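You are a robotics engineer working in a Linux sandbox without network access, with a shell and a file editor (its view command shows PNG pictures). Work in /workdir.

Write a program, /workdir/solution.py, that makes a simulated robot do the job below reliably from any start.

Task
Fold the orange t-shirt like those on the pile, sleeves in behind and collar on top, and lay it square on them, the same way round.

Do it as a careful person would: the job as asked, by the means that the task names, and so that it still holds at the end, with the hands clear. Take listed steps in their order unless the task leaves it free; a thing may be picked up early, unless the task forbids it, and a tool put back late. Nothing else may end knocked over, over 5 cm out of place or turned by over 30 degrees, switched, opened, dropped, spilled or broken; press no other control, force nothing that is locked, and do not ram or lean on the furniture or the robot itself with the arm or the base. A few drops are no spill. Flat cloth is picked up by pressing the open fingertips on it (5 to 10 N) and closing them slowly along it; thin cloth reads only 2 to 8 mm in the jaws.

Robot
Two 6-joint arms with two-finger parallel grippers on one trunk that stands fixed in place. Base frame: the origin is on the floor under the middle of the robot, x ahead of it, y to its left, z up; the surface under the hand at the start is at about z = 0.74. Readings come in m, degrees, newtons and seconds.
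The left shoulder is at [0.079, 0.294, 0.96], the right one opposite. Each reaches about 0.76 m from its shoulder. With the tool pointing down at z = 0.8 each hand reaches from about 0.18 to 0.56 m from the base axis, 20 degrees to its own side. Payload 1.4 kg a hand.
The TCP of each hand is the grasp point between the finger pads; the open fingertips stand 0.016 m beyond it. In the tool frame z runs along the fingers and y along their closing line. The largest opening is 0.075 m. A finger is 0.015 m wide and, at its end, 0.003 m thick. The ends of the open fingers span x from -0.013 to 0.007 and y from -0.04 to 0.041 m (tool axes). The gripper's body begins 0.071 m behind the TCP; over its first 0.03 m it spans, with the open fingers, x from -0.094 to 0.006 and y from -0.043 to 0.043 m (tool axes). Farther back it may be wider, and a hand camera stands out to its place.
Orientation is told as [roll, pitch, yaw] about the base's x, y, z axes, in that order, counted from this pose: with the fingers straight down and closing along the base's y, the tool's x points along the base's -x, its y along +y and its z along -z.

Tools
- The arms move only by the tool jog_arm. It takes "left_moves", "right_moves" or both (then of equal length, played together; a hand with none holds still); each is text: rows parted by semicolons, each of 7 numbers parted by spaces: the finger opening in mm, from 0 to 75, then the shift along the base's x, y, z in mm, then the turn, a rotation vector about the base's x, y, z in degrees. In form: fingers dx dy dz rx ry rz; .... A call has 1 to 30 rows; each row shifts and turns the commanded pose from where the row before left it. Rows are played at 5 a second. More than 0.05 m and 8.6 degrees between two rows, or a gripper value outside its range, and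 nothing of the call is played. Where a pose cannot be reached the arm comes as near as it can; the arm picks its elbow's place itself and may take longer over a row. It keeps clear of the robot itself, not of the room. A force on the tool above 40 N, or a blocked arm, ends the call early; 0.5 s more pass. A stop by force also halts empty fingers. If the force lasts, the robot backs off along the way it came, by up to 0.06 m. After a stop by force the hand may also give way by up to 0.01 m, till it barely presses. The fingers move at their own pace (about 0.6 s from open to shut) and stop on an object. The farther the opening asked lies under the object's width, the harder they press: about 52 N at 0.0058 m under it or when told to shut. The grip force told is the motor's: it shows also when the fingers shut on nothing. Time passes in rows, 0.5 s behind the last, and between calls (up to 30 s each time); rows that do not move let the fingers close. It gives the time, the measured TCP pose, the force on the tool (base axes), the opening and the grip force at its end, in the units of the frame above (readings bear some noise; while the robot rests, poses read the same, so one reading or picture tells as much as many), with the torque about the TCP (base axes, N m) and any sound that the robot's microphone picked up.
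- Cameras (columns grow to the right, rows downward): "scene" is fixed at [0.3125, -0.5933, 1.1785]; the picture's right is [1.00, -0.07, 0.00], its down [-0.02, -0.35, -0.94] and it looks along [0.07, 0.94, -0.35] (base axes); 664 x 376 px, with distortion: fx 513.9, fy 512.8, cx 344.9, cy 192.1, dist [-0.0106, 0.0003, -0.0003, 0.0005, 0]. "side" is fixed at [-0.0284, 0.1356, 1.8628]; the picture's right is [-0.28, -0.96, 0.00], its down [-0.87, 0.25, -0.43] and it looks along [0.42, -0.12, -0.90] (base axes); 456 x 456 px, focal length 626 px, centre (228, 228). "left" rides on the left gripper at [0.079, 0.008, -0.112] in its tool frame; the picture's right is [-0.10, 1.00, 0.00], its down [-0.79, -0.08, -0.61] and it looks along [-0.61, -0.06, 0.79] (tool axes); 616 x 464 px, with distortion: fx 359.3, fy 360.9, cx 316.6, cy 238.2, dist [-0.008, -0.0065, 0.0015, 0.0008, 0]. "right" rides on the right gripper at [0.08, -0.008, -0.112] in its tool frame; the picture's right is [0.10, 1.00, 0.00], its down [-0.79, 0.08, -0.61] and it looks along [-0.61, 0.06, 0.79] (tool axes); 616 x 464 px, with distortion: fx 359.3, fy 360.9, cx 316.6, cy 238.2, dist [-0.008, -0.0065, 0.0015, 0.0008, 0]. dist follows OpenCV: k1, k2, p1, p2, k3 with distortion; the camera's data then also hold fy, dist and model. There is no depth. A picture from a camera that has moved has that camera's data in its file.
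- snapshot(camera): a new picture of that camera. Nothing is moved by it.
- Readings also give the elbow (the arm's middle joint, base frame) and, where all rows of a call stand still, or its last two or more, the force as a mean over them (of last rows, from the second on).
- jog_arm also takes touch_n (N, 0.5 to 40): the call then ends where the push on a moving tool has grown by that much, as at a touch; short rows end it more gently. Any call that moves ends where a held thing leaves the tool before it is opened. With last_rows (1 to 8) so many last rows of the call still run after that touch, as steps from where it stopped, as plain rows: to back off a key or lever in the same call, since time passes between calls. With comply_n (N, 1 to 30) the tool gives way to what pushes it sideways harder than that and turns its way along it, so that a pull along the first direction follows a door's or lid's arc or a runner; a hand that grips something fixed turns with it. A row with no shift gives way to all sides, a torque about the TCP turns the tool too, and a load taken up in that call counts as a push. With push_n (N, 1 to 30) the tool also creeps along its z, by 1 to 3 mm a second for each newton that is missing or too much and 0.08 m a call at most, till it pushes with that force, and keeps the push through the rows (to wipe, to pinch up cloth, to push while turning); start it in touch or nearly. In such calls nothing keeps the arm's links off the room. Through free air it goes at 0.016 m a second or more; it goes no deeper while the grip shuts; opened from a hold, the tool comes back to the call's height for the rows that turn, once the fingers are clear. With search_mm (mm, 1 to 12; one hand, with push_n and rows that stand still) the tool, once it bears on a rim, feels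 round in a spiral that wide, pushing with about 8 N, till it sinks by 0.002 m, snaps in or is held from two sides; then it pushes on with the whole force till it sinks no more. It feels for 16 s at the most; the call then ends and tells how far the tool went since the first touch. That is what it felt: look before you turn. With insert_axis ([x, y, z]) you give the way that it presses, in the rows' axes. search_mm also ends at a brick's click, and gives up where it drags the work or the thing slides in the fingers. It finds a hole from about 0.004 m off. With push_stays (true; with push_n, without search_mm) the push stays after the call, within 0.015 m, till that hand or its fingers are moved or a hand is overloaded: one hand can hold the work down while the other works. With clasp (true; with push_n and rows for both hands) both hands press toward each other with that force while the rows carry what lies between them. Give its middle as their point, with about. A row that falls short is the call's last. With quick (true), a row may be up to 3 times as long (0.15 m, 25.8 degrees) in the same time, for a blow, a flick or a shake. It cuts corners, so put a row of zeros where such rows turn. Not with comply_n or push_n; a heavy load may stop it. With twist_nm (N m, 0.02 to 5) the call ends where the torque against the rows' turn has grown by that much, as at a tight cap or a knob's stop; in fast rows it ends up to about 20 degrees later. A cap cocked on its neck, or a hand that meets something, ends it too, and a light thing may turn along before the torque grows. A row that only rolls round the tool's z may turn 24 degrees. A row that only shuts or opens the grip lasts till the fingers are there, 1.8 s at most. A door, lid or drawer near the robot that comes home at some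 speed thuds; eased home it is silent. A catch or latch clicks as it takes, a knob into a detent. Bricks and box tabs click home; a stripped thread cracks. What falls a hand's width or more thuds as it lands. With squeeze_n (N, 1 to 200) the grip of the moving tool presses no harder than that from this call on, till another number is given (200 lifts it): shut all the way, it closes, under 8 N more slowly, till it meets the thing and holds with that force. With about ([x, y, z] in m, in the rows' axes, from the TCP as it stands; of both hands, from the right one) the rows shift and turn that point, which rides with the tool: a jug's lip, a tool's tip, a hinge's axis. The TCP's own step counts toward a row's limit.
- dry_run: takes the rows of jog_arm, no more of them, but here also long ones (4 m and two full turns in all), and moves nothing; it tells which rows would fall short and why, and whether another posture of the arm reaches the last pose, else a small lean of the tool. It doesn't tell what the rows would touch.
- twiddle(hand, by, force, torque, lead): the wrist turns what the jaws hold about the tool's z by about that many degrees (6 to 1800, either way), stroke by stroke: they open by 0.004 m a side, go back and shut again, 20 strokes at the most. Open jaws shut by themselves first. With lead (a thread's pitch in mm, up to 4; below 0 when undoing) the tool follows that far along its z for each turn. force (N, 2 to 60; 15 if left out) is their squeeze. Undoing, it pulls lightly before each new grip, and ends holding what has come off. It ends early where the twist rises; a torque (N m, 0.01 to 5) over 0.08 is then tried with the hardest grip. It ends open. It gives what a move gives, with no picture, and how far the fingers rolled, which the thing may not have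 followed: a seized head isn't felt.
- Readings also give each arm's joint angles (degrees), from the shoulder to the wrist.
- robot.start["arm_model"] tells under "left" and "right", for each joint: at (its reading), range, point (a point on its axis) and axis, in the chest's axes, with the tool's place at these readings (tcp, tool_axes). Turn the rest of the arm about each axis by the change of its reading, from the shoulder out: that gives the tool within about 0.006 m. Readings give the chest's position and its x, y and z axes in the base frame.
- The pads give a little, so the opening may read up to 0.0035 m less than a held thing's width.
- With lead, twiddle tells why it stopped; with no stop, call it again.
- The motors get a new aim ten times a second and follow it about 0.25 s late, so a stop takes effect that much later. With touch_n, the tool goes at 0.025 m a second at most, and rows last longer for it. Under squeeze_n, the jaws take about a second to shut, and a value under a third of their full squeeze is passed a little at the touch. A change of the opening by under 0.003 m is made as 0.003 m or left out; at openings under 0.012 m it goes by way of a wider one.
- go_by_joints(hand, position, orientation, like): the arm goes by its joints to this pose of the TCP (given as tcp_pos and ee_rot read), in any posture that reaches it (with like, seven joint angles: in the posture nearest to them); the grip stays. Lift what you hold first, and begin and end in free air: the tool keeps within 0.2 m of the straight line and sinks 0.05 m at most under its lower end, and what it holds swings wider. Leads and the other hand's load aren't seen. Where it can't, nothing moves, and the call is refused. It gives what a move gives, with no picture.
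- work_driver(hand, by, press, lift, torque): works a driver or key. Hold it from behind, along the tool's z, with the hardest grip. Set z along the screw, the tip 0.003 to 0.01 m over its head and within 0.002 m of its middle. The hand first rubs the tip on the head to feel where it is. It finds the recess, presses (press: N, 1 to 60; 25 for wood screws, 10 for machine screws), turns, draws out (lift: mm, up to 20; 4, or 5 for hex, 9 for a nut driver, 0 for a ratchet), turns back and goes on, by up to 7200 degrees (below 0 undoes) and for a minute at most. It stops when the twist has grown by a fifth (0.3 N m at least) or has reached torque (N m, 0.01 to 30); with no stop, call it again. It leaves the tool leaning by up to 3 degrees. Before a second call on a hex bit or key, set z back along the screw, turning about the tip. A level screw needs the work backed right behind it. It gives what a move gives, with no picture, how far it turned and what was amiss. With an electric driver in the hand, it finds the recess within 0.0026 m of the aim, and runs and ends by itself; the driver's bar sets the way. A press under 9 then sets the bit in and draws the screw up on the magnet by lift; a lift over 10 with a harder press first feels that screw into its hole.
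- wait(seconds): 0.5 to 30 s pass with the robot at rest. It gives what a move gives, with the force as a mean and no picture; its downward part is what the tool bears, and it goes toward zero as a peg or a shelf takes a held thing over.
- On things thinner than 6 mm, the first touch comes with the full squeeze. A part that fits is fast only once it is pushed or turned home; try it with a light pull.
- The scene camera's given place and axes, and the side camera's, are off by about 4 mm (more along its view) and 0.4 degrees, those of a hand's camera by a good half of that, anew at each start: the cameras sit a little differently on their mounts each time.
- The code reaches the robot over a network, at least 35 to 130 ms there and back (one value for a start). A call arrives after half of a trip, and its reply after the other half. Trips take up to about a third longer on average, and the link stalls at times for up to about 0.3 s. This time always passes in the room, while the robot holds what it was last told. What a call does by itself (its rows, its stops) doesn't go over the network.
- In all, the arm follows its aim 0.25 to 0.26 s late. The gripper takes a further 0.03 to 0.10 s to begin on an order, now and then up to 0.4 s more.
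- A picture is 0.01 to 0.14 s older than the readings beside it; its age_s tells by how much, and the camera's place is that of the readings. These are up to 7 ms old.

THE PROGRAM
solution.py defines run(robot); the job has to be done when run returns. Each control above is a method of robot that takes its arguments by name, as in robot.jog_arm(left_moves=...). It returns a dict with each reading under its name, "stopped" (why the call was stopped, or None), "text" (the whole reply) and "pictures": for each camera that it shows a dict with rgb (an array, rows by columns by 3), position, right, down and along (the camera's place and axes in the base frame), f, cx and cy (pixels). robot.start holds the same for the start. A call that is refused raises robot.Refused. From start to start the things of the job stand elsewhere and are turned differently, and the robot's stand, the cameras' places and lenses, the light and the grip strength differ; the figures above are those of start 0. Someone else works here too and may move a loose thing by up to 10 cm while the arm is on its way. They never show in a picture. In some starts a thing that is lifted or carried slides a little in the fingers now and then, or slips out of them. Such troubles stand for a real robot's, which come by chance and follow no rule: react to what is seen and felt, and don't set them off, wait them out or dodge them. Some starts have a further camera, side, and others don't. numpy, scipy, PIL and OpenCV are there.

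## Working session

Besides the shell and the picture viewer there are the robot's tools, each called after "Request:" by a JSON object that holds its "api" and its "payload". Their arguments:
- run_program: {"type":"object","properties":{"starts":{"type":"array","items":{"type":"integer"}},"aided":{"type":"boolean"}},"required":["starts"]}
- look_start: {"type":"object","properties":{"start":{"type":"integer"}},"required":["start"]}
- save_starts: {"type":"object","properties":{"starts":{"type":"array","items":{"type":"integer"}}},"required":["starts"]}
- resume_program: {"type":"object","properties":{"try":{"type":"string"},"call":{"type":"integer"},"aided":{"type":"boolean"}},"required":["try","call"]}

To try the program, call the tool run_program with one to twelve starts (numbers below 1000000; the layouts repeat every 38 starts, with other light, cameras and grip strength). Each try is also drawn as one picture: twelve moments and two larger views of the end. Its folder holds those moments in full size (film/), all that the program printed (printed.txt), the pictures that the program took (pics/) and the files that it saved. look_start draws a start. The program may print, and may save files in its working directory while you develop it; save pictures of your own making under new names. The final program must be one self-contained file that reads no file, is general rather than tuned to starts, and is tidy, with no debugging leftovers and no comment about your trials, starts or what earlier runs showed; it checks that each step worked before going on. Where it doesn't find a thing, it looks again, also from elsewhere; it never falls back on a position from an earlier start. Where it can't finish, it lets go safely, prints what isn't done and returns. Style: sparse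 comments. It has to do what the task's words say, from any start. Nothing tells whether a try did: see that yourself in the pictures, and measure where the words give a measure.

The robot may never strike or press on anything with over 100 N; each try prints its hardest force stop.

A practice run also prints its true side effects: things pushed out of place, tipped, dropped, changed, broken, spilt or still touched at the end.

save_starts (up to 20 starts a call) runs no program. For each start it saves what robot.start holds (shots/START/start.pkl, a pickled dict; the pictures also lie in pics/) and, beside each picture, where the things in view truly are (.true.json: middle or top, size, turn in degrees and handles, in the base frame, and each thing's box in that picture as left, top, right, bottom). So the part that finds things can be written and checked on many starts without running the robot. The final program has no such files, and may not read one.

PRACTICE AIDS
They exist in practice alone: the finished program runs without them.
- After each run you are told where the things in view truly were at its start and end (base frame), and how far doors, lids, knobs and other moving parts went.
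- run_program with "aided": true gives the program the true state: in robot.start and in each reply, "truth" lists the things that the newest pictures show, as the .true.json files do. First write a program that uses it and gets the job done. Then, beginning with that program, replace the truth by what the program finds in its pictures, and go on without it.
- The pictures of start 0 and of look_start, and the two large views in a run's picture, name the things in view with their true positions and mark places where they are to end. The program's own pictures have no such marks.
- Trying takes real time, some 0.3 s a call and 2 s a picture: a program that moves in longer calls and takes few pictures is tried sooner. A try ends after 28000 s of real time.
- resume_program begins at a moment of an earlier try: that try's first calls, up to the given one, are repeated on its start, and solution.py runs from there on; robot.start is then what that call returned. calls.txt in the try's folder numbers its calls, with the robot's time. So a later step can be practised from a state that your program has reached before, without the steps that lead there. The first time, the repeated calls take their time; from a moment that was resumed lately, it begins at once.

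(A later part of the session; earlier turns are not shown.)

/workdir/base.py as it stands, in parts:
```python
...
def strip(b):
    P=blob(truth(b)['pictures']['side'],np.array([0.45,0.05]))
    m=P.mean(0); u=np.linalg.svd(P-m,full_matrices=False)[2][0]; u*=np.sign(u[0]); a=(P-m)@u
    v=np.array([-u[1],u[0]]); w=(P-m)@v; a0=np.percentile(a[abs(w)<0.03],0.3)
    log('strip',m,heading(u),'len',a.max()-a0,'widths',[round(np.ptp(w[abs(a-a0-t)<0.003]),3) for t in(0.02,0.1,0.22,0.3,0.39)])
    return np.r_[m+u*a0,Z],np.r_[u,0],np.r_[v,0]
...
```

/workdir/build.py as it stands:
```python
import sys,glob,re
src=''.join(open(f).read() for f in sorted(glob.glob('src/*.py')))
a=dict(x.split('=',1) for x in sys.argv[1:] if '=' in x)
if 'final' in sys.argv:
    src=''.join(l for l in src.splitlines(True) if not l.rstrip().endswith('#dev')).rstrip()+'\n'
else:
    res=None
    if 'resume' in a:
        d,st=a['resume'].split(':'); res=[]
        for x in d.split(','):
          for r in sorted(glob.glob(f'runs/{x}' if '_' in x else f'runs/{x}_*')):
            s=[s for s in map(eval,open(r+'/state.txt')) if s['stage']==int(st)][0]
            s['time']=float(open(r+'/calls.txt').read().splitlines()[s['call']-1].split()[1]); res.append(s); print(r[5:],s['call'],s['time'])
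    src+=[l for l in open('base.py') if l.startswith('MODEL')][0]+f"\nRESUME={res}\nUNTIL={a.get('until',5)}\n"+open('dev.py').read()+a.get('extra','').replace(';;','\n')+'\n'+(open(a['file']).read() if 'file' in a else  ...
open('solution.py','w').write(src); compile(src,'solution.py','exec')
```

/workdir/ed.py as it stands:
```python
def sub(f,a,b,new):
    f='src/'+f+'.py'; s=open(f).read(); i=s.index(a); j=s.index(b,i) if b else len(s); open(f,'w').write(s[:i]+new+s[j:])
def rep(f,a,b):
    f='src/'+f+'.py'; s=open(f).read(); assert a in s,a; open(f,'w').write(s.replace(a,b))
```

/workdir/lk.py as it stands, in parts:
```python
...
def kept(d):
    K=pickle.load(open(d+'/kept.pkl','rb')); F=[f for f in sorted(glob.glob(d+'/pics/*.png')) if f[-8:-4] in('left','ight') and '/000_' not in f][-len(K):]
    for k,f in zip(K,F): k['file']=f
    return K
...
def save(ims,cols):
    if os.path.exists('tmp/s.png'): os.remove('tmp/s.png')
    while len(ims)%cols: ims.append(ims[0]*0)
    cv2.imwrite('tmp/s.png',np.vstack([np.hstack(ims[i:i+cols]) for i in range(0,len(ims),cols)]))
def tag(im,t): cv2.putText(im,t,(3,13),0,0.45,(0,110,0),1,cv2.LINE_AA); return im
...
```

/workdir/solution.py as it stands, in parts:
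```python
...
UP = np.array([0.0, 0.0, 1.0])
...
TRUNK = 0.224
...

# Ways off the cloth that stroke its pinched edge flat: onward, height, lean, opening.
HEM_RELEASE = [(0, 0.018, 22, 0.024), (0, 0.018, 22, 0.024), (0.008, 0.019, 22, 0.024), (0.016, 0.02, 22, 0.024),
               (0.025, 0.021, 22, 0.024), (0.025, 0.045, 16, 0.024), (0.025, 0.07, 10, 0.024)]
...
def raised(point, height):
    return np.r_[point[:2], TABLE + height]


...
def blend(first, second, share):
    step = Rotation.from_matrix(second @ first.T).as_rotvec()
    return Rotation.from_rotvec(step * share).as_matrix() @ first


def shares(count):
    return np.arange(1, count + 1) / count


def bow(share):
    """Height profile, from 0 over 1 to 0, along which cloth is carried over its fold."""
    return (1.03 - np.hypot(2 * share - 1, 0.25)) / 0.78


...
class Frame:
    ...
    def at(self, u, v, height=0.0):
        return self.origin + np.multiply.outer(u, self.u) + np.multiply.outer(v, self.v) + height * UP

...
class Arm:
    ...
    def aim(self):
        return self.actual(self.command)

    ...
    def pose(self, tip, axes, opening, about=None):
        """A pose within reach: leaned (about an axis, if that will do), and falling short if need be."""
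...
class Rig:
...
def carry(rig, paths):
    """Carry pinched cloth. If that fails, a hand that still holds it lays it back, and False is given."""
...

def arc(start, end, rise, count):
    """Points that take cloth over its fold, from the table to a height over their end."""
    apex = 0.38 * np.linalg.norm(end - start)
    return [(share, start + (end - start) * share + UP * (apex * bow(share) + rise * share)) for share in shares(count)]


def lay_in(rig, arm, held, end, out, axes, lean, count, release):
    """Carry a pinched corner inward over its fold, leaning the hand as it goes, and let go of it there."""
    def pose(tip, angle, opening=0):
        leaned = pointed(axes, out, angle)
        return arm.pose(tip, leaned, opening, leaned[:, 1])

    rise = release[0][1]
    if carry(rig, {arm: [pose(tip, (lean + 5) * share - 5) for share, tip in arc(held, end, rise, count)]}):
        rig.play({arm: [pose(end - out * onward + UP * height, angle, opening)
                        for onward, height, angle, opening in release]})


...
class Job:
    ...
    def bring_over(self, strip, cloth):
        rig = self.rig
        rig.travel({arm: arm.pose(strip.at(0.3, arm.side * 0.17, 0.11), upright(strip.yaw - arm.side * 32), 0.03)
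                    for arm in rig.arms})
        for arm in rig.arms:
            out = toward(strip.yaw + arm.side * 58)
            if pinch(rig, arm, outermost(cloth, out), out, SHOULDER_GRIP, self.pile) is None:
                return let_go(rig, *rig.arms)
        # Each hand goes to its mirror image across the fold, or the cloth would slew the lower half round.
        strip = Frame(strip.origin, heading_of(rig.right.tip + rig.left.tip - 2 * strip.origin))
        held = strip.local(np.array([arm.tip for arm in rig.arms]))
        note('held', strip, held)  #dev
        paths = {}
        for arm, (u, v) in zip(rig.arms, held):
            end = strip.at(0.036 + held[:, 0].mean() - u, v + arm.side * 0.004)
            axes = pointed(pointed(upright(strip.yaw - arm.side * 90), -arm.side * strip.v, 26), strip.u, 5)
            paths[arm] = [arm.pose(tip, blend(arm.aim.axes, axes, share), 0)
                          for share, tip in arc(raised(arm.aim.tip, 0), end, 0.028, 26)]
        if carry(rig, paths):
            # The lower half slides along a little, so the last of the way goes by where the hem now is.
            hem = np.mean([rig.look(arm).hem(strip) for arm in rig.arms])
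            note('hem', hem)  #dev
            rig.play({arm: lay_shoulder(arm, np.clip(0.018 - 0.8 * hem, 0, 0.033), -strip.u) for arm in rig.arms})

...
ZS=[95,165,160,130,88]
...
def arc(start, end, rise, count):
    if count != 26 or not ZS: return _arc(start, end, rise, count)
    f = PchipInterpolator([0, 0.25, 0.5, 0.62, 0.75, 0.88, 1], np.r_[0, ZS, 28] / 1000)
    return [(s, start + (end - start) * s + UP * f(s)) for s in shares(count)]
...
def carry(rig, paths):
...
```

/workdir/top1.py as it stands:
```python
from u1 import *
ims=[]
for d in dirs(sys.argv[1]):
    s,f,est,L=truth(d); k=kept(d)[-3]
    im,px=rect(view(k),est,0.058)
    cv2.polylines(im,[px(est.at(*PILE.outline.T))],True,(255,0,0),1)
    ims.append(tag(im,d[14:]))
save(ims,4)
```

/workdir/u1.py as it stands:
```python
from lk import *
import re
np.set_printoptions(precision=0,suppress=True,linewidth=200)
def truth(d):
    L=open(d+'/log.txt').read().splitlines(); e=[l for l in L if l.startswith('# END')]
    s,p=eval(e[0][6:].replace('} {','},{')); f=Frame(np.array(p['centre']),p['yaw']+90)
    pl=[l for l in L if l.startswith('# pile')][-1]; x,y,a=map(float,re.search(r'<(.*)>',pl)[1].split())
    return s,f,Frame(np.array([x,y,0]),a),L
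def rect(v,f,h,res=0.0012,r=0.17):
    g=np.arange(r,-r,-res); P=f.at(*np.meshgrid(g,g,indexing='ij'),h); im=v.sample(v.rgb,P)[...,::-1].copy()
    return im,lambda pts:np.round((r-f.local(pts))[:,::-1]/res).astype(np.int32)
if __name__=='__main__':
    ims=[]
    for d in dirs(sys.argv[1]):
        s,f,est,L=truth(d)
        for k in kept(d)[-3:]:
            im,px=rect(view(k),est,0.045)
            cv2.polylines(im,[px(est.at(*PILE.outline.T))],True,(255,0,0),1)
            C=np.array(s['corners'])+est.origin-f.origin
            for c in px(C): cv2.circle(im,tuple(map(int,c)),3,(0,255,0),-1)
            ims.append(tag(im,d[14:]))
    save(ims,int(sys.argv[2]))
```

```bash
cd /workdir && cat > bp.sh <<'E'
# bp.sh ZS END ONWARD STROKE
python3 build.py until=3 resume=082_start19015,082_start19032,082_start17101:2 file=x_path.py extra="ZS=$1" >/dev/null
sed -i "s/strip.at(0.036 + held/strip.at($2 + held/; s/np.clip(0.018 - 0.8 \* hem/np.clip($3 - 0.8 * hem/; s/TRUNK, 0, 0.032)/TRUNK, 0, $4)/" solution.py
E
sh bp.sh "[95,165,158,126,84]" 0.05 0.016 0.032; grep -h "^# hem" runs/08[5678]_*/log.txt; grep -h "^# held" runs/08[5678]_*/log.txt; cat runs/088_*/log.txt | grep "^#" | cut -c1-150
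```

```text
# hem -0.002
# hem 0.010
# hem 0.011
# hem 0.012
# held <0.230 0.004 -1.0> [[0.398 -0.067] [0.418 0.067]]
# held <0.230 0.005 -1.0> [[0.398 -0.067] [0.412 0.067]]
# held <0.227 0.004 0.6> [[0.401 -0.066] [0.424 0.066]]
# held <0.240 0.059 -4.3> [[0.411 -0.059] [0.405 0.059]]
# strip <0.447 0.072 1.0> [0.427 0.166]
# shove [0.001 -0.053 0.000] [-0.005 0.003 0.039]
# strip <0.447 0.038 -5.0> [0.418 0.168]
# corner right [0.646 -0.050 0.740] [0.650 -0.057 0.740]
# corner left [0.648 0.109 0.740] [0.658 0.103 0.740]
# held <0.240 0.059 -4.3> [[0.411 -0.059] [0.405 0.059]]
# hem 0.012
# strip <0.314 0.049 -3.0> [0.215 0.186]
# STAGE 3 call 136 {'centre': [0.323, 0.053, 0.754], 'corners': [[0.208, 0.135, 0.758], [0.198, -0.031, 0.742], [0.412, -0.037, 0.767], [0.427, 0.137,
```

Request:
{"api": "resume_program", "payload": {"try": "082_start19015", "call": 82, "aided": true}}

```text
start 19015: the program ran to its end; ended at 167 s after 44 calls; force stops 0; side effects: none; picture: runs/089_start19015/film.png
truly, at the start (base frame, m): orange t-shirt middle [0.436, 0.065, 0.742], its own corners (two of the hem, then the upper outer ends) [[0.224, -0.126, 0.742], [0.188, 0.206, 0.742], [0.523, 0.328, 0.743], [0.577, -0.174, 0.743]], the middle of its top edge [0.638, 0.086, 0.742], 100% lying open; folded orange t-shirt middle [0.377, -0.415, 0.771], turned -111.0 degrees; folded orange t-shirt middle [0.387, -0.412, 0.75], turned -114.0 degrees
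truly, at the end (base frame, m): orange t-shirt middle [0.346, 0.007, 0.755], its own corners (two of the hem, then the upper outer ends) [[0.25, -0.009, 0.75], [0.247, 0.016, 0.751], [0.315, 0.048, 0.749], [0.361, 0.019, 0.755]], the middle of its top edge [0.237, 0.023, 0.755], 26% lying open; folded orange t-shirt middle [0.377, -0.415, 0.771], turned -111.0 degrees; folded orange t-shirt middle [0.387, -0.412, 0.75], turned -114.0 degrees
[95, 165, 158, 126, 84] hem [ 0  0  0  0  0  0  0 -1] x 248 neck [ 52  44 -12] OVER 12
```

Request:
{"api": "resume_program", "payload": {"try": "082_start19032", "call": 78, "aided": true}}

```text
start 19032: the program ran to its end; ended at 167 s after 45 calls; force stops 0; side effects: none; picture: runs/090_start19032/film.png
truly, at the start (base frame, m): orange t-shirt middle [0.448, -0.113, 0.742], its own corners (two of the hem, then the upper outer ends) [[0.197, -0.248, 0.742], [0.24, 0.082, 0.742], [0.594, 0.123, 0.743], [0.529, -0.378, 0.743]], the middle of its top edge [0.649, -0.139, 0.742], 100% lying open; folded orange t-shirt middle [0.429, -0.522, 0.771], turned -64.0 degrees; folded orange t-shirt middle [0.436, -0.517, 0.75], turned -66.0 degrees
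truly, at the end (base frame, m): orange t-shirt middle [0.342, 0.012, 0.754], its own corners (two of the hem, then the upper outer ends) [[0.245, -0.001, 0.75], [0.254, 0.011, 0.75], [0.341, 0.081, 0.756], [0.349, 0.03, 0.762]], the middle of its top edge [0.235, 0.019, 0.748], 27% lying open; folded orange t-shirt middle [0.429, -0.522, 0.771], turned -64.0 degrees; folded orange t-shirt middle [0.436, -0.517, 0.75], turned -66.0 degrees
[95, 165, 158, 126, 84] hem [ 0 -1 -1 -1 -1 -2 -2 -3] x 250 neck [ 42  32 -18] OVER 14
```

Request:
{"api": "resume_program", "payload": {"try": "082_start17101", "call": 79, "aided": true}}

```text
start 17101: the program ran to its end; ended at 183 s after 58 calls; force stops 0; side effects: none; picture: runs/091_start17101/film.png
truly, at the start (base frame, m): orange t-shirt middle [0.514, 0.113, 0.742], its own corners (two of the hem, then the upper outer ends) [[0.315, -0.091, 0.742], [0.257, 0.237, 0.742], [0.584, 0.382, 0.743], [0.671, -0.116, 0.743]], the middle of its top edge [0.714, 0.148, 0.742], 100% lying open; folded orange t-shirt middle [0.421, -0.3, 0.771], turned -105.0 degrees; folded orange t-shirt middle [0.431, -0.3, 0.75], turned -108.0 degrees
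truly, at the end (base frame, m): orange t-shirt middle [0.343, 0.052, 0.753], its own corners (two of the hem, then the upper outer ends) [[0.254, 0.036, 0.749], [0.267, 0.065, 0.75], [0.298, 0.049, 0.745], [0.306, 0.083, 0.753]], the middle of its top edge [0.232, 0.063, 0.742], 29% lying open; folded orange t-shirt middle [0.421, -0.3, 0.771], turned -105.0 degrees; folded orange t-shirt middle [0.431, -0.3, 0.75], turned -108.0 degrees
[95, 165, 158, 126, 84] hem [ 0  0  0  0  0  0  0 -1] x 260 neck [ 54  54 -30] OVER 28
```

```bash
cd /workdir && cp -r src src_083 && python3 - <<'E'
from ed import *
rep('e_job',"strip.at(0.036 + held","strip.at(0.042 + held")
rep('e_job',"""            paths[arm] = [arm.pose(tip, blend(arm.aim.axes, axes, share), 0)
                          for share, tip in arc(raised(arm.aim.tip, 0), end, 0.028, 26)]
""","""            paths[arm] = [arm.pose(tip, blend(arm.aim.axes, axes, share), 0)
                          for share, tip in arc(raised(arm.aim.tip, 0), end, SHOULDER_ARC, 26)]
""")
rep('e_job',"# The lower half slides along a little, so the last","# Pinching shifts the lower half a little, so the last")
rep('e_job',"np.clip(0.018 - 0.8 * hem, 0, 0.033)","np.clip(0.016 - 0.8 * hem, 0, 0.03)")
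sub('d_moves',"def arc(","def lay_in",'''def arc(start, end, heights, count):
    """Points that take cloth over its fold, through heights that are spread evenly along the way."""
    stages = np.linspace(0, 1, len(heights))
    return [(share, start + (end - start) * share + UP * np.interp(share, stages, heights)) for share in shares(count)]


''')
rep('d_moves',"""    rise = release[0][1]
    if carry(rig, {arm: [pose(tip, (lean + 5) * share - 5) for share, tip in arc(held, end, rise, count)]}):
""","""    stages = np.linspace(0, 1, count + 1)
    heights = 0.38 * np.linalg.norm(end - held) * bow(stages) + release[0][1] * stages
    if carry(rig, {arm: [pose(tip, (lean + 5) * share - 5) for share, tip in arc(held, end, heights, count)]}):
""")
rep('a_geom',"""
# Ways off the cloth""","""
# The shoulders come down late, since a layer that is dragged over another takes it along.
SHOULDER_ARC = [0, 0.049, 0.095, 0.138, 0.165, 0.158, 0.126, 0.086, 0.028]
# Ways off the cloth""")
E
python3 build.py && grep -n "arc(" solution.py
```

```text
659:def arc(start, end, heights, count):
673:    if carry(rig, {arm: [pose(tip, (lean + 5) * share - 5) for share, tip in arc(held, end, heights, count)]}):
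976:                          for share, tip in arc(raised(arm.aim.tip, 0), end, SHOULDER_ARC, 26)]
```

Request:
{"api": "run_program", "payload": {"starts": [22807,22808,22814,20919,20937,20906,17101,17109,19013,19015,22820,22821], "aided": true}}

```text
start 22807: the program ran to its end; ended at 259 s after 159 calls; force stops 0; side effects: none; picture: runs/092_start22807/film.png
truly, at the start (base frame, m): orange t-shirt middle [0.523, -0.089, 0.742], its own corners (two of the hem, then the upper outer ends) [[0.347, -0.314, 0.742], [0.254, 0.006, 0.742], [0.563, 0.185, 0.743], [0.703, -0.3, 0.743]], the middle of its top edge [0.718, -0.033, 0.742], 100% lying open; folded orange t-shirt middle [0.501, -0.569, 0.771], turned -75.0 degrees; folded orange t-shirt middle [0.511, -0.557, 0.75], turned -77.0 degrees
truly, at the end (base frame, m): orange t-shirt middle [0.496, -0.567, 0.794], its own corners (two of the hem, then the upper outer ends) [[0.587, -0.524, 0.79], [0.595, -0.544, 0.794], [0.5, -0.605, 0.791], [0.548, -0.586, 0.804]], the middle of its top edge [0.596, -0.548, 0.799], 27% lying open; folded orange t-shirt middle [0.502, -0.569, 0.771], turned -75.0 degrees; folded orange t-shirt middle [0.512, -0.556, 0.75], turned -77.0 degrees

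start 22808: the program ran to its end; ended at 271 s after 168 calls; force stops 0; side effects: none; picture: runs/092_start22808/film.png
truly, at the start (base frame, m): orange t-shirt middle [0.487, 0.027, 0.742], its own corners (two of the hem, then the upper outer ends) [[0.33, -0.211, 0.742], [0.211, 0.1, 0.742], [0.503, 0.303, 0.743], [0.684, -0.167, 0.743]], the middle of its top edge [0.676, 0.1, 0.742], 100% lying open; folded orange t-shirt middle [0.48, -0.455, 0.771], turned -118.0 degrees; folded orange t-shirt middle [0.489, -0.451, 0.75], turned -121.0 degrees
truly, at the end (base frame, m): orange t-shirt middle [0.479, -0.455, 0.793], its own corners (two of the hem, then the upper outer ends) [[0.573, -0.494, 0.792], [0.547, -0.52, 0.79], [0.504, -0.438, 0.79], [0.485, -0.502, 0.795]], the middle of its top edge [0.573, -0.502, 0.791], 27% lying open; folded orange t-shirt middle [0.481, -0.455, 0.771], turned -118.0 degrees; folded orange t-shirt middle [0.489, -0.452, 0.75], turned -121.0 degrees

start 22814: the program ran to its end; ended at 275 s after 177 calls; force stops 0; side effects: none; picture: runs/092_start22814/film.png
truly, at the start (base frame, m): orange t-shirt middle [0.456, -0.115, 0.742], its own corners (two of the hem, then the upper outer ends) [[0.226, -0.283, 0.742], [0.223, 0.05, 0.742], [0.569, 0.138, 0.743], [0.573, -0.366, 0.743]], the middle of its top edge [0.659, -0.114, 0.742], 100% lying open; folded orange t-shirt middle [0.435, -0.554, 0.771], turned -66.0 degrees; folded orange t-shirt middle [0.442, -0.547, 0.75], turned -69.0 degrees
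truly, at the end (base frame, m): orange t-shirt middle [0.428, -0.554, 0.794], its own corners (two of the hem, then the upper outer ends) [[0.518, -0.506, 0.79], [0.529, -0.54, 0.791], [0.434, -0.502, 0.791], [0.47, -0.578, 0.795]], the middle of its top edge [0.526, -0.519, 0.789], 27% lying open; folded orange t-shirt middle [0.436, -0.555, 0.771], turned -66.0 degrees; folded orange t-shirt middle [0.444, -0.547, 0.75], turned -69.0 degrees

start 20919: the program ran to its end; ended at 265 s after 168 calls; force stops 0; side effects: none; picture: runs/092_start20919/film.png
truly, at the start (base frame, m): orange t-shirt middle [0.477, 0.116, 0.742], its own corners (two of the hem, then the upper outer ends) [[0.288, -0.099, 0.742], [0.214, 0.226, 0.742], [0.532, 0.387, 0.743], [0.645, -0.105, 0.743]], the middle of its top edge [0.675, 0.161, 0.742], 100% lying open; folded orange t-shirt middle [0.398, -0.341, 0.771], turned -87.0 degrees; folded orange t-shirt middle [0.409, -0.335, 0.75], turned -89.0 degrees
truly, at the end (base frame, m): orange t-shirt middle [0.39, -0.342, 0.794], its own corners (two of the hem, then the upper outer ends) [[0.493, -0.325, 0.791], [0.489, -0.346, 0.792], [0.397, -0.304, 0.791], [0.403, -0.36, 0.795]], the middle of its top edge [0.498, -0.345, 0.795], 26% lying open; folded orange t-shirt middle [0.4, -0.341, 0.771], turned -87.0 degrees; folded orange t-shirt middle [0.411, -0.335, 0.75], turned -89.0 degrees

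start 20937: the program ran to its end; ended at 291 s after 180 calls; force stops 0; side effects: none; picture: runs/092_start20937/film.png
truly, at the start (base frame, m): orange t-shirt middle [0.55, 0.126, 0.742], its own corners (two of the hem, then the upper outer ends) [[0.345, -0.072, 0.742], [0.297, 0.257, 0.742], [0.627, 0.392, 0.743], [0.7, -0.107, 0.743]], the middle of its top edge [0.751, 0.155, 0.742], 100% lying open; folded orange t-shirt middle [0.452, -0.298, 0.771], turned -99.0 degrees; folded orange t-shirt middle [0.462, -0.301, 0.75], turned -101.0 degrees
truly, at the end (base frame, m): orange t-shirt middle [0.45, -0.302, 0.794], its own corners (two of the hem, then the upper outer ends) [[0.554, -0.3, 0.792], [0.542, -0.341, 0.79], [0.433, -0.286, 0.792], [0.471, -0.324, 0.797]], the middle of its top edge [0.558, -0.314, 0.792], 28% lying open; folded orange t-shirt middle [0.454, -0.298, 0.771], turned -98.0 degrees; folded orange t-shirt middle [0.463, -0.301, 0.75], turned -101.0 degrees

start 20906: the program ran to its end; ended at 258 s after 162 calls; force stops 0; side effects: none; picture: runs/092_start20906/film.png
truly, at the start (base frame, m): orange t-shirt middle [0.546, -0.097, 0.742], its own corners (two of the hem, then the upper outer ends) [[0.371, -0.323, 0.742], [0.277, -0.003, 0.742], [0.584, 0.177, 0.743], [0.728, -0.307, 0.743]], the middle of its top edge [0.74, -0.04, 0.742], 100% lying open; folded orange t-shirt middle [0.511, -0.57, 0.771], turned -114.0 degrees; folded orange t-shirt middle [0.52, -0.565, 0.75], turned -116.0 degrees
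truly, at the end (base frame, m): orange t-shirt middle [0.505, -0.561, 0.793], its own corners (two of the hem, then the upper outer ends) [[0.613, -0.584, 0.791], [0.587, -0.617, 0.79], [0.537, -0.566, 0.786], [0.515, -0.582, 0.803]], the middle of its top edge [0.597, -0.601, 0.787], 30% lying open; folded orange t-shirt middle [0.512, -0.571, 0.771], turned -114.0 degrees; folded orange t-shirt middle [0.521, -0.566, 0.75], turned -116.0 degrees

start 17101: the program ran to its end; ended at 265 s after 169 calls; force stops 0; side effects: none; picture: runs/092_start17101/film.png
truly, at the start (base frame, m): orange t-shirt middle [0.514, 0.113, 0.742], its own corners (two of the hem, then the upper outer ends) [[0.315, -0.091, 0.742], [0.257, 0.237, 0.742], [0.584, 0.382, 0.743], [0.671, -0.116, 0.743]], the middle of its top edge [0.714, 0.148, 0.742], 100% lying open; folded orange t-shirt middle [0.421, -0.3, 0.771], turned -105.0 degrees; folded orange t-shirt middle [0.431, -0.3, 0.75], turned -108.0 degrees
truly, at the end (base frame, m): orange t-shirt middle [0.419, -0.301, 0.794], its own corners (two of the hem, then the upper outer ends) [[0.505, -0.317, 0.792], [0.485, -0.34, 0.789], [0.398, -0.351, 0.791], [0.464, -0.344, 0.806]], the middle of its top edge [0.535, -0.307, 0.783], 28% lying open; folded orange t-shirt middle [0.423, -0.3, 0.771], turned -105.0 degrees; folded orange t-shirt middle [0.432, -0.3, 0.75], turned -107.0 degrees

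start 17109: the program ran to its end; ended at 259 s after 168 calls; force stops 0; side effects: none; picture: runs/092_start17109/film.png
truly, at the start (base frame, m): orange t-shirt middle [0.513, -0.02, 0.742], its own corners (two of the hem, then the upper outer ends) [[0.257, -0.146, 0.742], [0.312, 0.183, 0.742], [0.668, 0.21, 0.743], [0.584, -0.288, 0.743]], the middle of its top edge [0.713, -0.054, 0.742], 100% lying open; folded orange t-shirt middle [0.421, -0.48, 0.771], turned -71.0 degrees; folded orange t-shirt middle [0.429, -0.47, 0.75], turned -74.0 degrees
truly, at the end (base frame, m): orange t-shirt middle [0.411, -0.484, 0.794], its own corners (two of the hem, then the upper outer ends) [[0.498, -0.427, 0.795], [0.501, -0.468, 0.791], [0.448, -0.455, 0.789], [0.423, -0.481, 0.791]], the middle of its top edge [0.511, -0.443, 0.79], 28% lying open; folded orange t-shirt middle [0.425, -0.479, 0.771], turned -71.0 degrees; folded orange t-shirt middle [0.433, -0.469, 0.75], turned -74.0 degrees

start 19013: the program ran to its end; ended at 274 s after 177 calls; force stops 0; side effects: none; picture: runs/092_start19013/film.png
truly, at the start (base frame, m): orange t-shirt middle [0.474, 0.11, 0.742], its own corners (two of the hem, then the upper outer ends) [[0.248, -0.063, 0.742], [0.237, 0.269, 0.742], [0.581, 0.366, 0.743], [0.597, -0.138, 0.743]], the middle of its top edge [0.677, 0.117, 0.742], 100% lying open; folded orange t-shirt middle [0.47, -0.344, 0.771], turned -79.0 degrees; folded orange t-shirt middle [0.481, -0.332, 0.75], turned -82.0 degrees
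truly, at the end (base frame, m): orange t-shirt middle [0.461, -0.35, 0.794], its own corners (two of the hem, then the upper outer ends) [[0.564, -0.317, 0.791], [0.561, -0.347, 0.79], [0.461, -0.292, 0.791], [0.49, -0.375, 0.794]], the middle of its top edge [0.56, -0.331, 0.796], 26% lying open; folded orange t-shirt middle [0.474, -0.344, 0.771], turned -79.0 degrees; folded orange t-shirt middle [0.484, -0.331, 0.75], turned -82.0 degrees

start 19015: the program ran to its end; ended at 259 s after 163 calls; force stops 0; side effects: none; picture: runs/092_start19015/film.png
truly, at the start (base frame, m): orange t-shirt middle [0.436, 0.065, 0.742], its own corners (two of the hem, then the upper outer ends) [[0.224, -0.126, 0.742], [0.188, 0.206, 0.742], [0.523, 0.328, 0.743], [0.577, -0.174, 0.743]], the middle of its top edge [0.638, 0.086, 0.742], 100% lying open; folded orange t-shirt middle [0.377, -0.415, 0.771], turned -111.0 degrees; folded orange t-shirt middle [0.387, -0.412, 0.75], turned -114.0 degrees
truly, at the end (base frame, m): orange t-shirt middle [0.371, -0.414, 0.794], its own corners (two of the hem, then the upper outer ends) [[0.472, -0.429, 0.791], [0.457, -0.459, 0.79], [0.389, -0.383, 0.799], [0.387, -0.464, 0.795]], the middle of its top edge [0.472, -0.453, 0.789], 26% lying open; folded orange t-shirt middle [0.379, -0.416, 0.771], turned -111.0 degrees; folded orange t-shirt middle [0.389, -0.413, 0.75], turned -113.0 degrees

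start 22820: the program ran to its end; ended at 271 s after 172 calls; force stops 0; side effects: none; picture: runs/092_start22820/film.png
truly, at the start (base frame, m): orange t-shirt middle [0.457, -0.118, 0.742], its own corners (two of the hem, then the upper outer ends) [[0.2, -0.242, 0.742], [0.258, 0.086, 0.742], [0.614, 0.111, 0.743], [0.527, -0.386, 0.743]], the middle of its top edge [0.657, -0.153, 0.742], 100% lying open; folded orange t-shirt middle [0.416, -0.551, 0.771], turned -102.0 degrees; folded orange t-shirt middle [0.426, -0.553, 0.75], turned -105.0 degrees
truly, at the end (base frame, m): orange t-shirt middle [0.411, -0.548, 0.794], its own corners (two of the hem, then the upper outer ends) [[0.502, -0.556, 0.791], [0.49, -0.576, 0.791], [0.447, -0.53, 0.79], [0.447, -0.604, 0.796]], the middle of its top edge [0.521, -0.56, 0.785], 26% lying open; folded orange t-shirt middle [0.419, -0.552, 0.771], turned -102.0 degrees; folded orange t-shirt middle [0.428, -0.553, 0.75], turned -105.0 degrees

start 22821: the program ran to its end; ended at 263 s after 163 calls; force stops 0; side effects: none; picture: runs/092_start22821/film.png
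truly, at the start (base frame, m): orange t-shirt middle [0.475, -0.065, 0.742], its own corners (two of the hem, then the upper outer ends) [[0.252, -0.242, 0.742], [0.236, 0.091, 0.742], [0.578, 0.193, 0.743], [0.602, -0.311, 0.743]], the middle of its top edge [0.678, -0.055, 0.742], 100% lying open; folded orange t-shirt middle [0.333, -0.47, 0.771], turned -98.0 degrees; folded orange t-shirt middle [0.343, -0.474, 0.75], turned -100.0 degrees
truly, at the end (base frame, m): orange t-shirt middle [0.323, -0.469, 0.793], its own corners (two of the hem, then the upper outer ends) [[0.428, -0.461, 0.79], [0.421, -0.499, 0.79], [0.362, -0.469, 0.787], [0.323, -0.473, 0.791]], the middle of its top edge [0.425, -0.493, 0.793], 28% lying open; folded orange t-shirt middle [0.335, -0.47, 0.771], turned -98.0 degrees; folded orange t-shirt middle [0.345, -0.474, 0.75], turned -101.0 degrees
```

```bash
cd /workdir && python3 z3.py 092; grep -h "^# hem" runs/092_*/log.txt | tr '\n' ' '; ls -d runs/092_* | tr '\n' ' '; python3 top1.py 092
```

```text
092:17101  [39. 36. 23. 36.] hem [-4. 23.] neck [402. -19.] held [410. 414.] L [206. 221.]
092:17109  [26. 26. 14. 12.] hem [17. 16.] neck [424.  -9.] held [400. 422.] L [214. 220.]
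092:19013  [ 7.  6.  4. -2.] hem [-5. 16.] neck [410.  10.] held [416. 423.] L [215. 212.]
092:19015  [20. 18. 11. 10.] hem [13. 23.] neck [426.   2.] held [409. 424.] L [216. 215.]
092:20906  [15. 12.  8. -3.] hem [8. 6.] neck [426.  -9.] held [406. 423.] L [207. 211.]
092:20919  [13. 12.  9.  7.] hem [12.  1.] neck [429. -13.] held [401. 425.] L [215. 209.]
092:20937  [14. 12. 10.  9.] hem [-2.  8.] neck [418.  -5.] held [396. 428.] L [216. 213.]
092:22807  [14. 14.  8.  1.] hem [17. 17.] neck [430.   2.] held [410. 430.] L [212. 205.]
092:22808  [23. 23.  5.  9.] hem [17. 27.] neck [436.   3.] held [415. 433.] L [214. 210.]
092:22814  [19. 17.  7.  4.] hem [ 8. 10.] neck [422.  -9.] held [405. 425.] L [217. 208.]
092:22820  [31. 31. 19. 24.] hem [14. 18.] neck [428. -12.] held [421. 418.] L [219. 222.]
092:22821  [11.  4.  7.  3.] hem [17. 14.] neck [421.   4.] held [408. 423.] L [204. 213.]
[ 19.  18.  10.   9.  10.  15. 423.  -5. 408. 424. 213. 213.] [ 9.  9.  5. 11.  8.  7.  9.  8.  7.  5.  5.  5.]
[[100.  98.  86.  92.   1.  52. -17. -66.  24. -54.  -0.  71.]
 [ 92.  89.  92. 100. -18.  44. -38. -65.  19. -64.  -1.  78.]]
# hem 0.007 # hem -0.003 # hem 0.005 # hem 0.012 # hem 0.001 # hem -0.003 # hem 0.008 # hem 0.003 # hem 0.013 # hem 0.003 # hem 0.010 # hem 0.001 runs/092_start17101 runs/092_start17109 runs/092_start19013 runs/092_start19015 runs/092_start20906 runs/092_start20919 runs/092_start20937 runs/092_start22807 runs/092_start22808 runs/092_start22814 runs/092_start22820 runs/092_start22821 
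```

View /workdir/tmp/s.png

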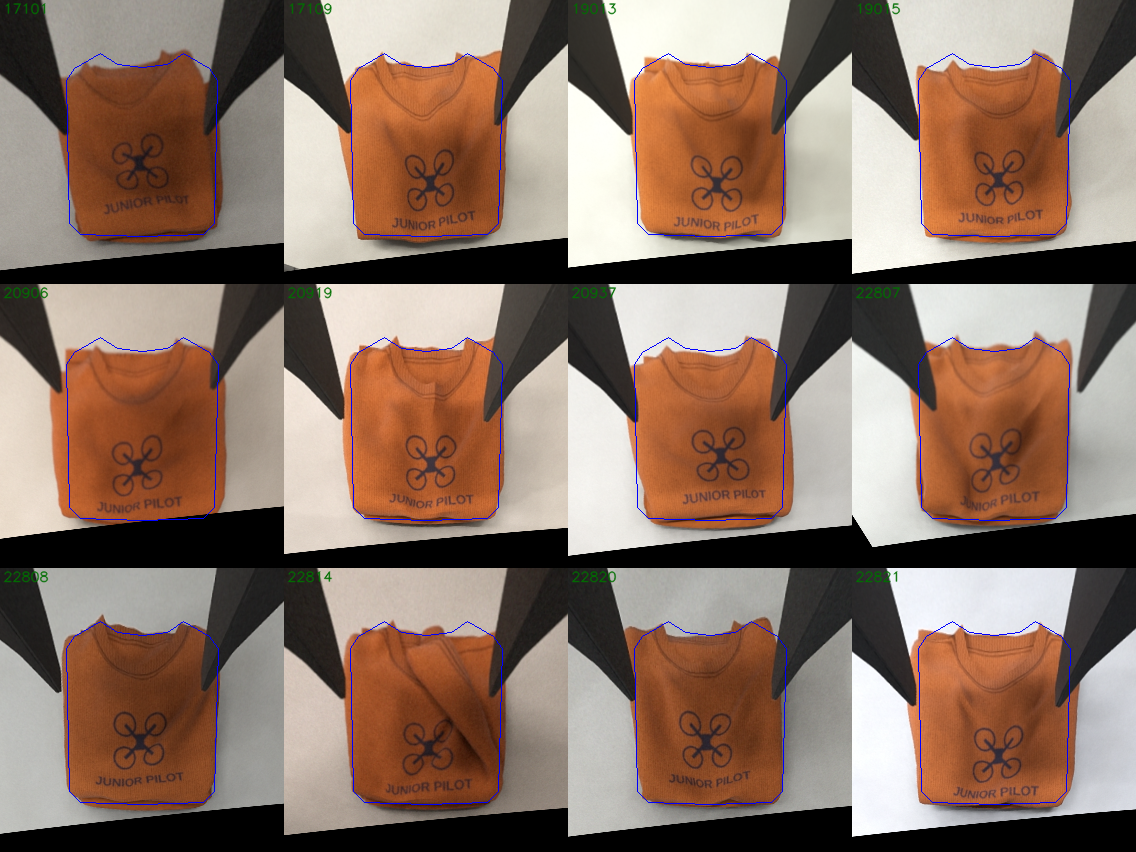

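```bash
cd /workdir && grep "^#" runs/092_start22814/log.txt | cut -c1-130 | sed -n '/STAGE 2/,$p'; python3 - <<'E'
from lk import *
d='runs/092_start22814'; K=kept(d); st=[eval(l) for l in open(d+'/state.txt')]; c=st[1]['call']
ims=[tag(cv2.resize(cv2.imread(k['file']),(308,232)),f"{k['n']} {k['name']}") for k in K if k['n']>c][:20]
save(ims,5)
E
```

```text
# STAGE 2 call 81 {'centre': [0.459, -0.015, 0.747], 'corners': [[0.225, -0.082, 0.742], [0.643, -0.117, 0.746], [0.653, 0.059, 0.
# strip <0.440 -0.020 -5.5> [0.431 0.168]
# shove [0.003 0.027 0.000] [-0.004 -0.006 0.037]
# strip <0.448 0.001 0.0> [0.429 0.167]
# corner right [0.645 -0.090 0.740] [0.641 -0.085 0.740]
# corner left [0.658 0.074 0.740] [0.664 0.081 0.740]
# held <0.234 0.001 -0.5> [[0.405 -0.059] [0.425 0.059]]
# hem 0.003
# strip <0.319 0.003 3.0> [0.217 0.188]
# STAGE 3 call 125 {'centre': [0.335, 0.009, 0.753], 'corners': [[0.237, 0.097, 0.744], [0.236, -0.08, 0.76], [0.428, -0.082, 0.75
# shove [0.051 -0.063 0.000] [-0.006 -0.004 0.027]
# packet <0.360 -0.065 97.8> 0.208 0.186 err [-1.1  6.3  1. ]
# pile <0.434 -0.553 24.1> 0.965 err [0.1 1.5 0.1]
# close <0.434 -0.556 24.2> 0.960 err [-1.4 -1.7  0.2]
# corner right [0.458 -0.151 0.740] [0.455 -0.150 0.740]
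# goal <0.459 -0.542 20.9>
# STAGE 4 call 157 {'centre': [0.474, -0.555, 0.794], 'corners': [[0.36, -0.498, 0.799], [0.41, -0.652, 0.819], [0.585, -0.593, 0.
# print 0.375 [0.035 -0.019] -12.500 0.197
# pull [-0.047 0.009] 7.500 0.035 [-0.059 0.037]
# print 0.224 [-0.008 -0.001] -1.500 0.192
# STAGE 5 call 170 {'centre': [0.428, -0.554, 0.794], 'corners': [[0.314, -0.513, 0.8], [0.376, -0.672, 0.785], [0.561, -0.597, 0.
# END {'name': 'orange t-shirt', 'centre': [0.428, -0.554, 0.794], 'corners': [[0.314, -0.513, 0.8], [0.376, -0.672, 0.785], [0.56
```

View /workdir/tmp/s.png

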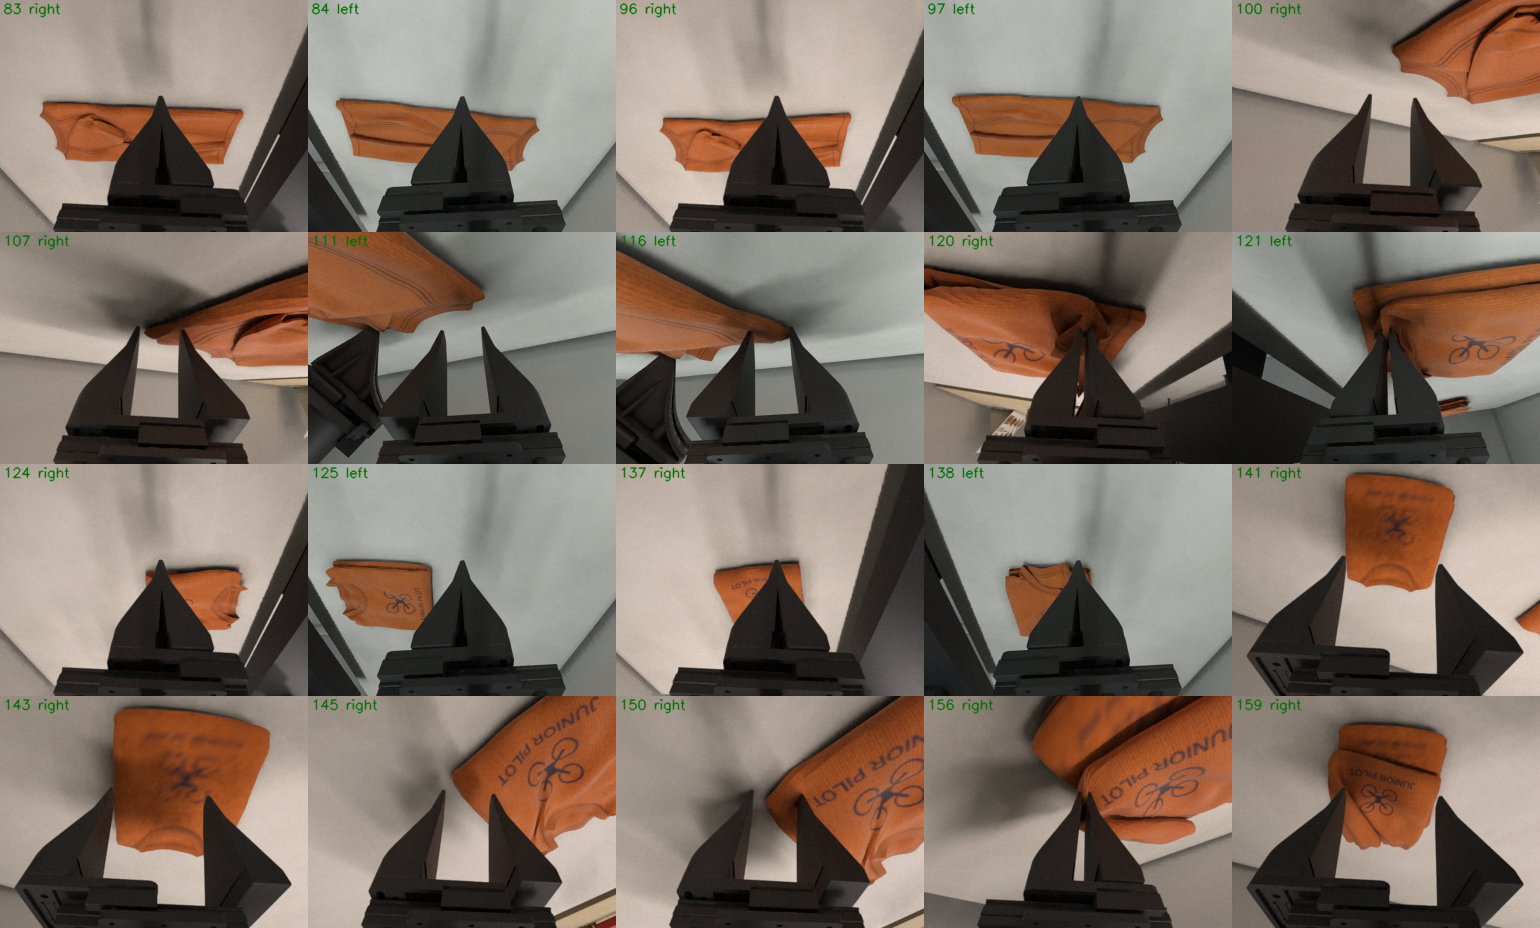

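```bash
cd /workdir && awk '$1>=122 && $1<=137' runs/092_start22814/log.txt | cut -c1-140; grep "STAGE 3" runs/092_start22814/log.txt; grep -h "edge" runs/092_start22814/log.txt; ls runs/092_start22814/film; python3 - <<'E'
from lk import *
d='runs/092_start22814'; K={k['n']:k for k in kept(d)}
ims=[tag(cv2.resize(cv2.imread(K[n]['file'])[y:y+200,x:x+260],None,fx=2,fy=2),str(n)) for n,x,y in ((124,270,160),(125,20,160),(138,130,160),(145,280,130))]
save(ims,2)
print(K[138]['truth'])
E
```

```text
122 177.2 bring_over fold_half r [0.255 -0.062 0.850] err [ 7 11 -1] [ -8 -28  92] F [-1  1  0] w 0.024
122 177.2 bring_over fold_half l [0.238 0.063 0.850] err [  6 -13   3] [ 11 -30 -93] F [-1  0  0] w 0.0238
123 179.8 travel survey r [0.398 -0.219 0.930] err [-3  4  1] [-1  0 81] F [-5 -1 -2] w 0.0
123 179.8 travel survey l [0.498 0.221 0.930] err [ 0 -4  5] [  5  -1 -80] F [-6  2 -2] w 0.0
126 182.6 travel park l [0.320 0.360 0.930] err [ 0 -2  0] [  3   0 -30] F [4 1 1] w 0.0
127 184.8 travel shove r [0.319 0.003 0.820] err [-5 -4  4] [ 0  0 92] F [-4 -4  0] w 0.0746
128 186.0 go shove r [0.319 0.003 0.770] err [0 3 9] [ 0  0 91] F [0 1 1] w 0.0746
129 188.7 shove turn_packet r [0.319 0.003 0.718] err [ 1  5 31] [-1  0 91] F [-2 -2 12] w 0.0744
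130 193.9 shove turn_packet r [0.370 -0.060 0.718] err [14 31 32] [  6  -1 -16] F [ 3  6 13] w 0.074
131 195.1 settle shove r [0.355 -0.080 0.718] err [26 40 33] [  8  -3 -18] F [ 2  6 13] w 0.074
132 196.1 settle shove r [0.346 -0.094 0.718] err [32 42 34] [  9  -4 -18] F [ 4  6 13] w 0.074
133 196.9 settle shove r [0.341 -0.097 0.718] err [35 44 34] [ 10  -4 -18] F [ 3  6 14] w 0.074
134 197.6 settle shove r [0.338 -0.099 0.718] err [38 46 34] [ 10  -4 -18] F [ 4  6 14] w 0.074
135 199.6 ease_off shove r [0.376 -0.054 0.812] err [ -2  -3 -13] [  0   0 -17] F [-1 -1 -1] w 0.0746
136 203.4 travel survey r [0.320 -0.280 0.930] err [ 5  4 -1] [-1  0 80] F [4 2 2] w 0.0
136 203.4 travel survey l [0.420 0.160 0.930] err [-3 -1  3] [  4  -1 -80] F [-5  2 -2] w 0.0
# STAGE 3 call 125 {'centre': [0.335, 0.009, 0.753], 'corners': [[0.237, 0.097, 0.744], [0.236, -0.08, 0.76], [0.428, -0.082, 0.759], [0.432, 0.094, 0.756]], 'top_z': 0.775, 'own_corners': [[0.241, 0.005, 0.756], [0.247, 0.031, 0.749], [0.318, -0.033, 0.75], [0.311, 0.05, 0.754]], 'lies_open': 0.27, 'neck': [0.225, 0.007, 0.758]}
# edge 0.190 goal <0.230 0.000 2.0>
00_0s.png
01_15s.png
02_33s.png
03_52s.png
04_69s.png
05_88s.png
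06_112s.png
07_135s.png
08_160s.png
09_194s.png
10_236s.png
11_275s.png
[{'name': 'orange t-shirt', 'centre': [0.366, -0.063, 0.753], 'corners': [[0.277, 0.032, 0.742], [0.285, -0.165, 0.76], [0.459, -0.151, 0.756], [0.443, 0.046, 0.746]], 'top_z': 0.778, 'own_corners': [[0.348, 0.032, 0.755], [0.378, 0.029, 0.749], [0.318, -0.05, 0.751], [0.403, -0.036, 0.755]], 'lies_open': 0.26, 'neck': [0.353, 0.047, 0.754]}]
```

View /workdir/tmp/s.png

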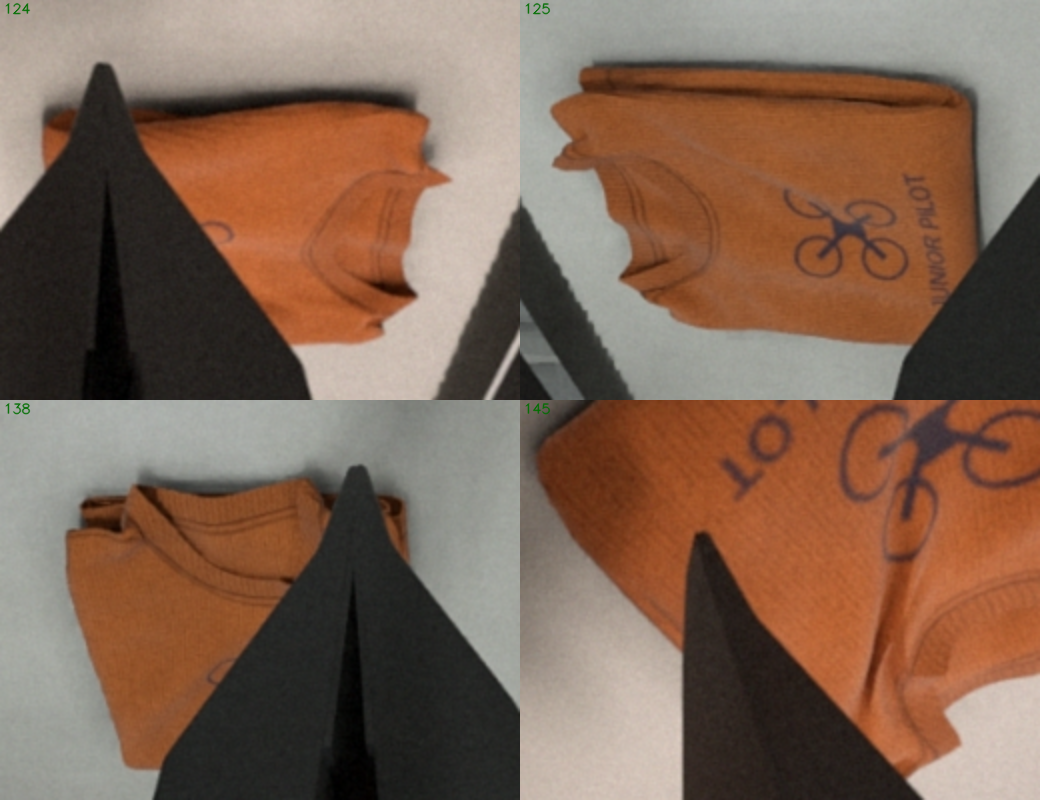

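```bash
cd /workdir && cat x_film.py z1.py; python3 build.py until=4 resume=092_start22814:3 file=x_film.py
```

```text
_play = Rig.play
def play(self, paths, step=0.045):
    if len(paths) == 1 and self.right in paths and len(paths[self.right]) > 45:
        P = paths[self.right]
        eye = np.array([0.36, -0.02, 0.86])
        h = heading_of(P[36].tip - eye)
        for a, b in ((0, 22), (22, 27), (27, 31), (31, 35), (35, 39), (39, 43), (43, 60)):
            _play(self, {self.right: P[a:b]}, step)
            if not a: self.travel({self.left: self.left.pose(eye, pointed(upright(h), toward(h), 32), 0.075)})
            self.look(self.left)
        self.park(self.left)
        return True
    return _play(self, paths, step)
Rig.play = play
from lk import *
ims=[]
for d in dirs(sys.argv[1]):
    K=kept(d); L=[k for k in K if k['name']=='left'][-7:]
    for k in L[2:6]:
        im=cv2.imread(k['file']); ims.append(tag(cv2.resize(np.ascontiguousarray(im[200:370,240:450][::-1,::-1]),(150,125)),d[14:]))
    after=[k for k in K if k['n']>L[-1]['n']]
    for k in (after[1],after[-3] if len(after)>3 else after[-1]): ims.append(cv2.resize(np.ascontiguousarray(cv2.imread(k['file'])[0:290,150:490][::-1,::-1]),(150,125)))
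save(ims,12)
092_start22814 125 180.0
```

Request:
{"api": "resume_program", "payload": {"try": "092_start22814", "call": 125, "aided": true}}

```text
start 22814: the program ran to its end; ended at 251 s after 47 calls; force stops 0; side effects: none; picture: runs/093_start22814/film.png
truly, at the start (base frame, m): orange t-shirt middle [0.456, -0.115, 0.742], its own corners (two of the hem, then the upper outer ends) [[0.226, -0.283, 0.742], [0.223, 0.05, 0.742], [0.569, 0.138, 0.743], [0.573, -0.366, 0.743]], the middle of its top edge [0.659, -0.114, 0.742], 100% lying open; folded orange t-shirt middle [0.435, -0.554, 0.771], turned -66.0 degrees; folded orange t-shirt middle [0.442, -0.547, 0.75], turned -69.0 degrees
truly, at the end (base frame, m): orange t-shirt middle [0.481, -0.559, 0.79], its own corners (two of the hem, then the upper outer ends) [[0.57, -0.526, 0.771], [0.572, -0.555, 0.773], [0.491, -0.506, 0.792], [0.514, -0.588, 0.796]], the middle of its top edge [0.581, -0.537, 0.766], 26% lying open; folded orange t-shirt middle [0.435, -0.554, 0.771], turned -66.0 degrees; folded orange t-shirt middle [0.442, -0.548, 0.75], turned -69.0 degrees
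```

```bash
cd /workdir && python3 - <<'E'
from lk import *
d='runs/093_start22814'; K=kept(d); L=[k for k in K if k['name']=='left'][-7:]
ims=[tag(cv2.resize(np.ascontiguousarray(cv2.imread(k['file'])[140:380,170:470][::-1,::-1]),(375,300)),str(k['n'])) for k in L]
ims.append(cv2.resize(cv2.imread(K[-1]['file']),(375,300)))
save(ims,4)
E
```

```text
(no output)
```

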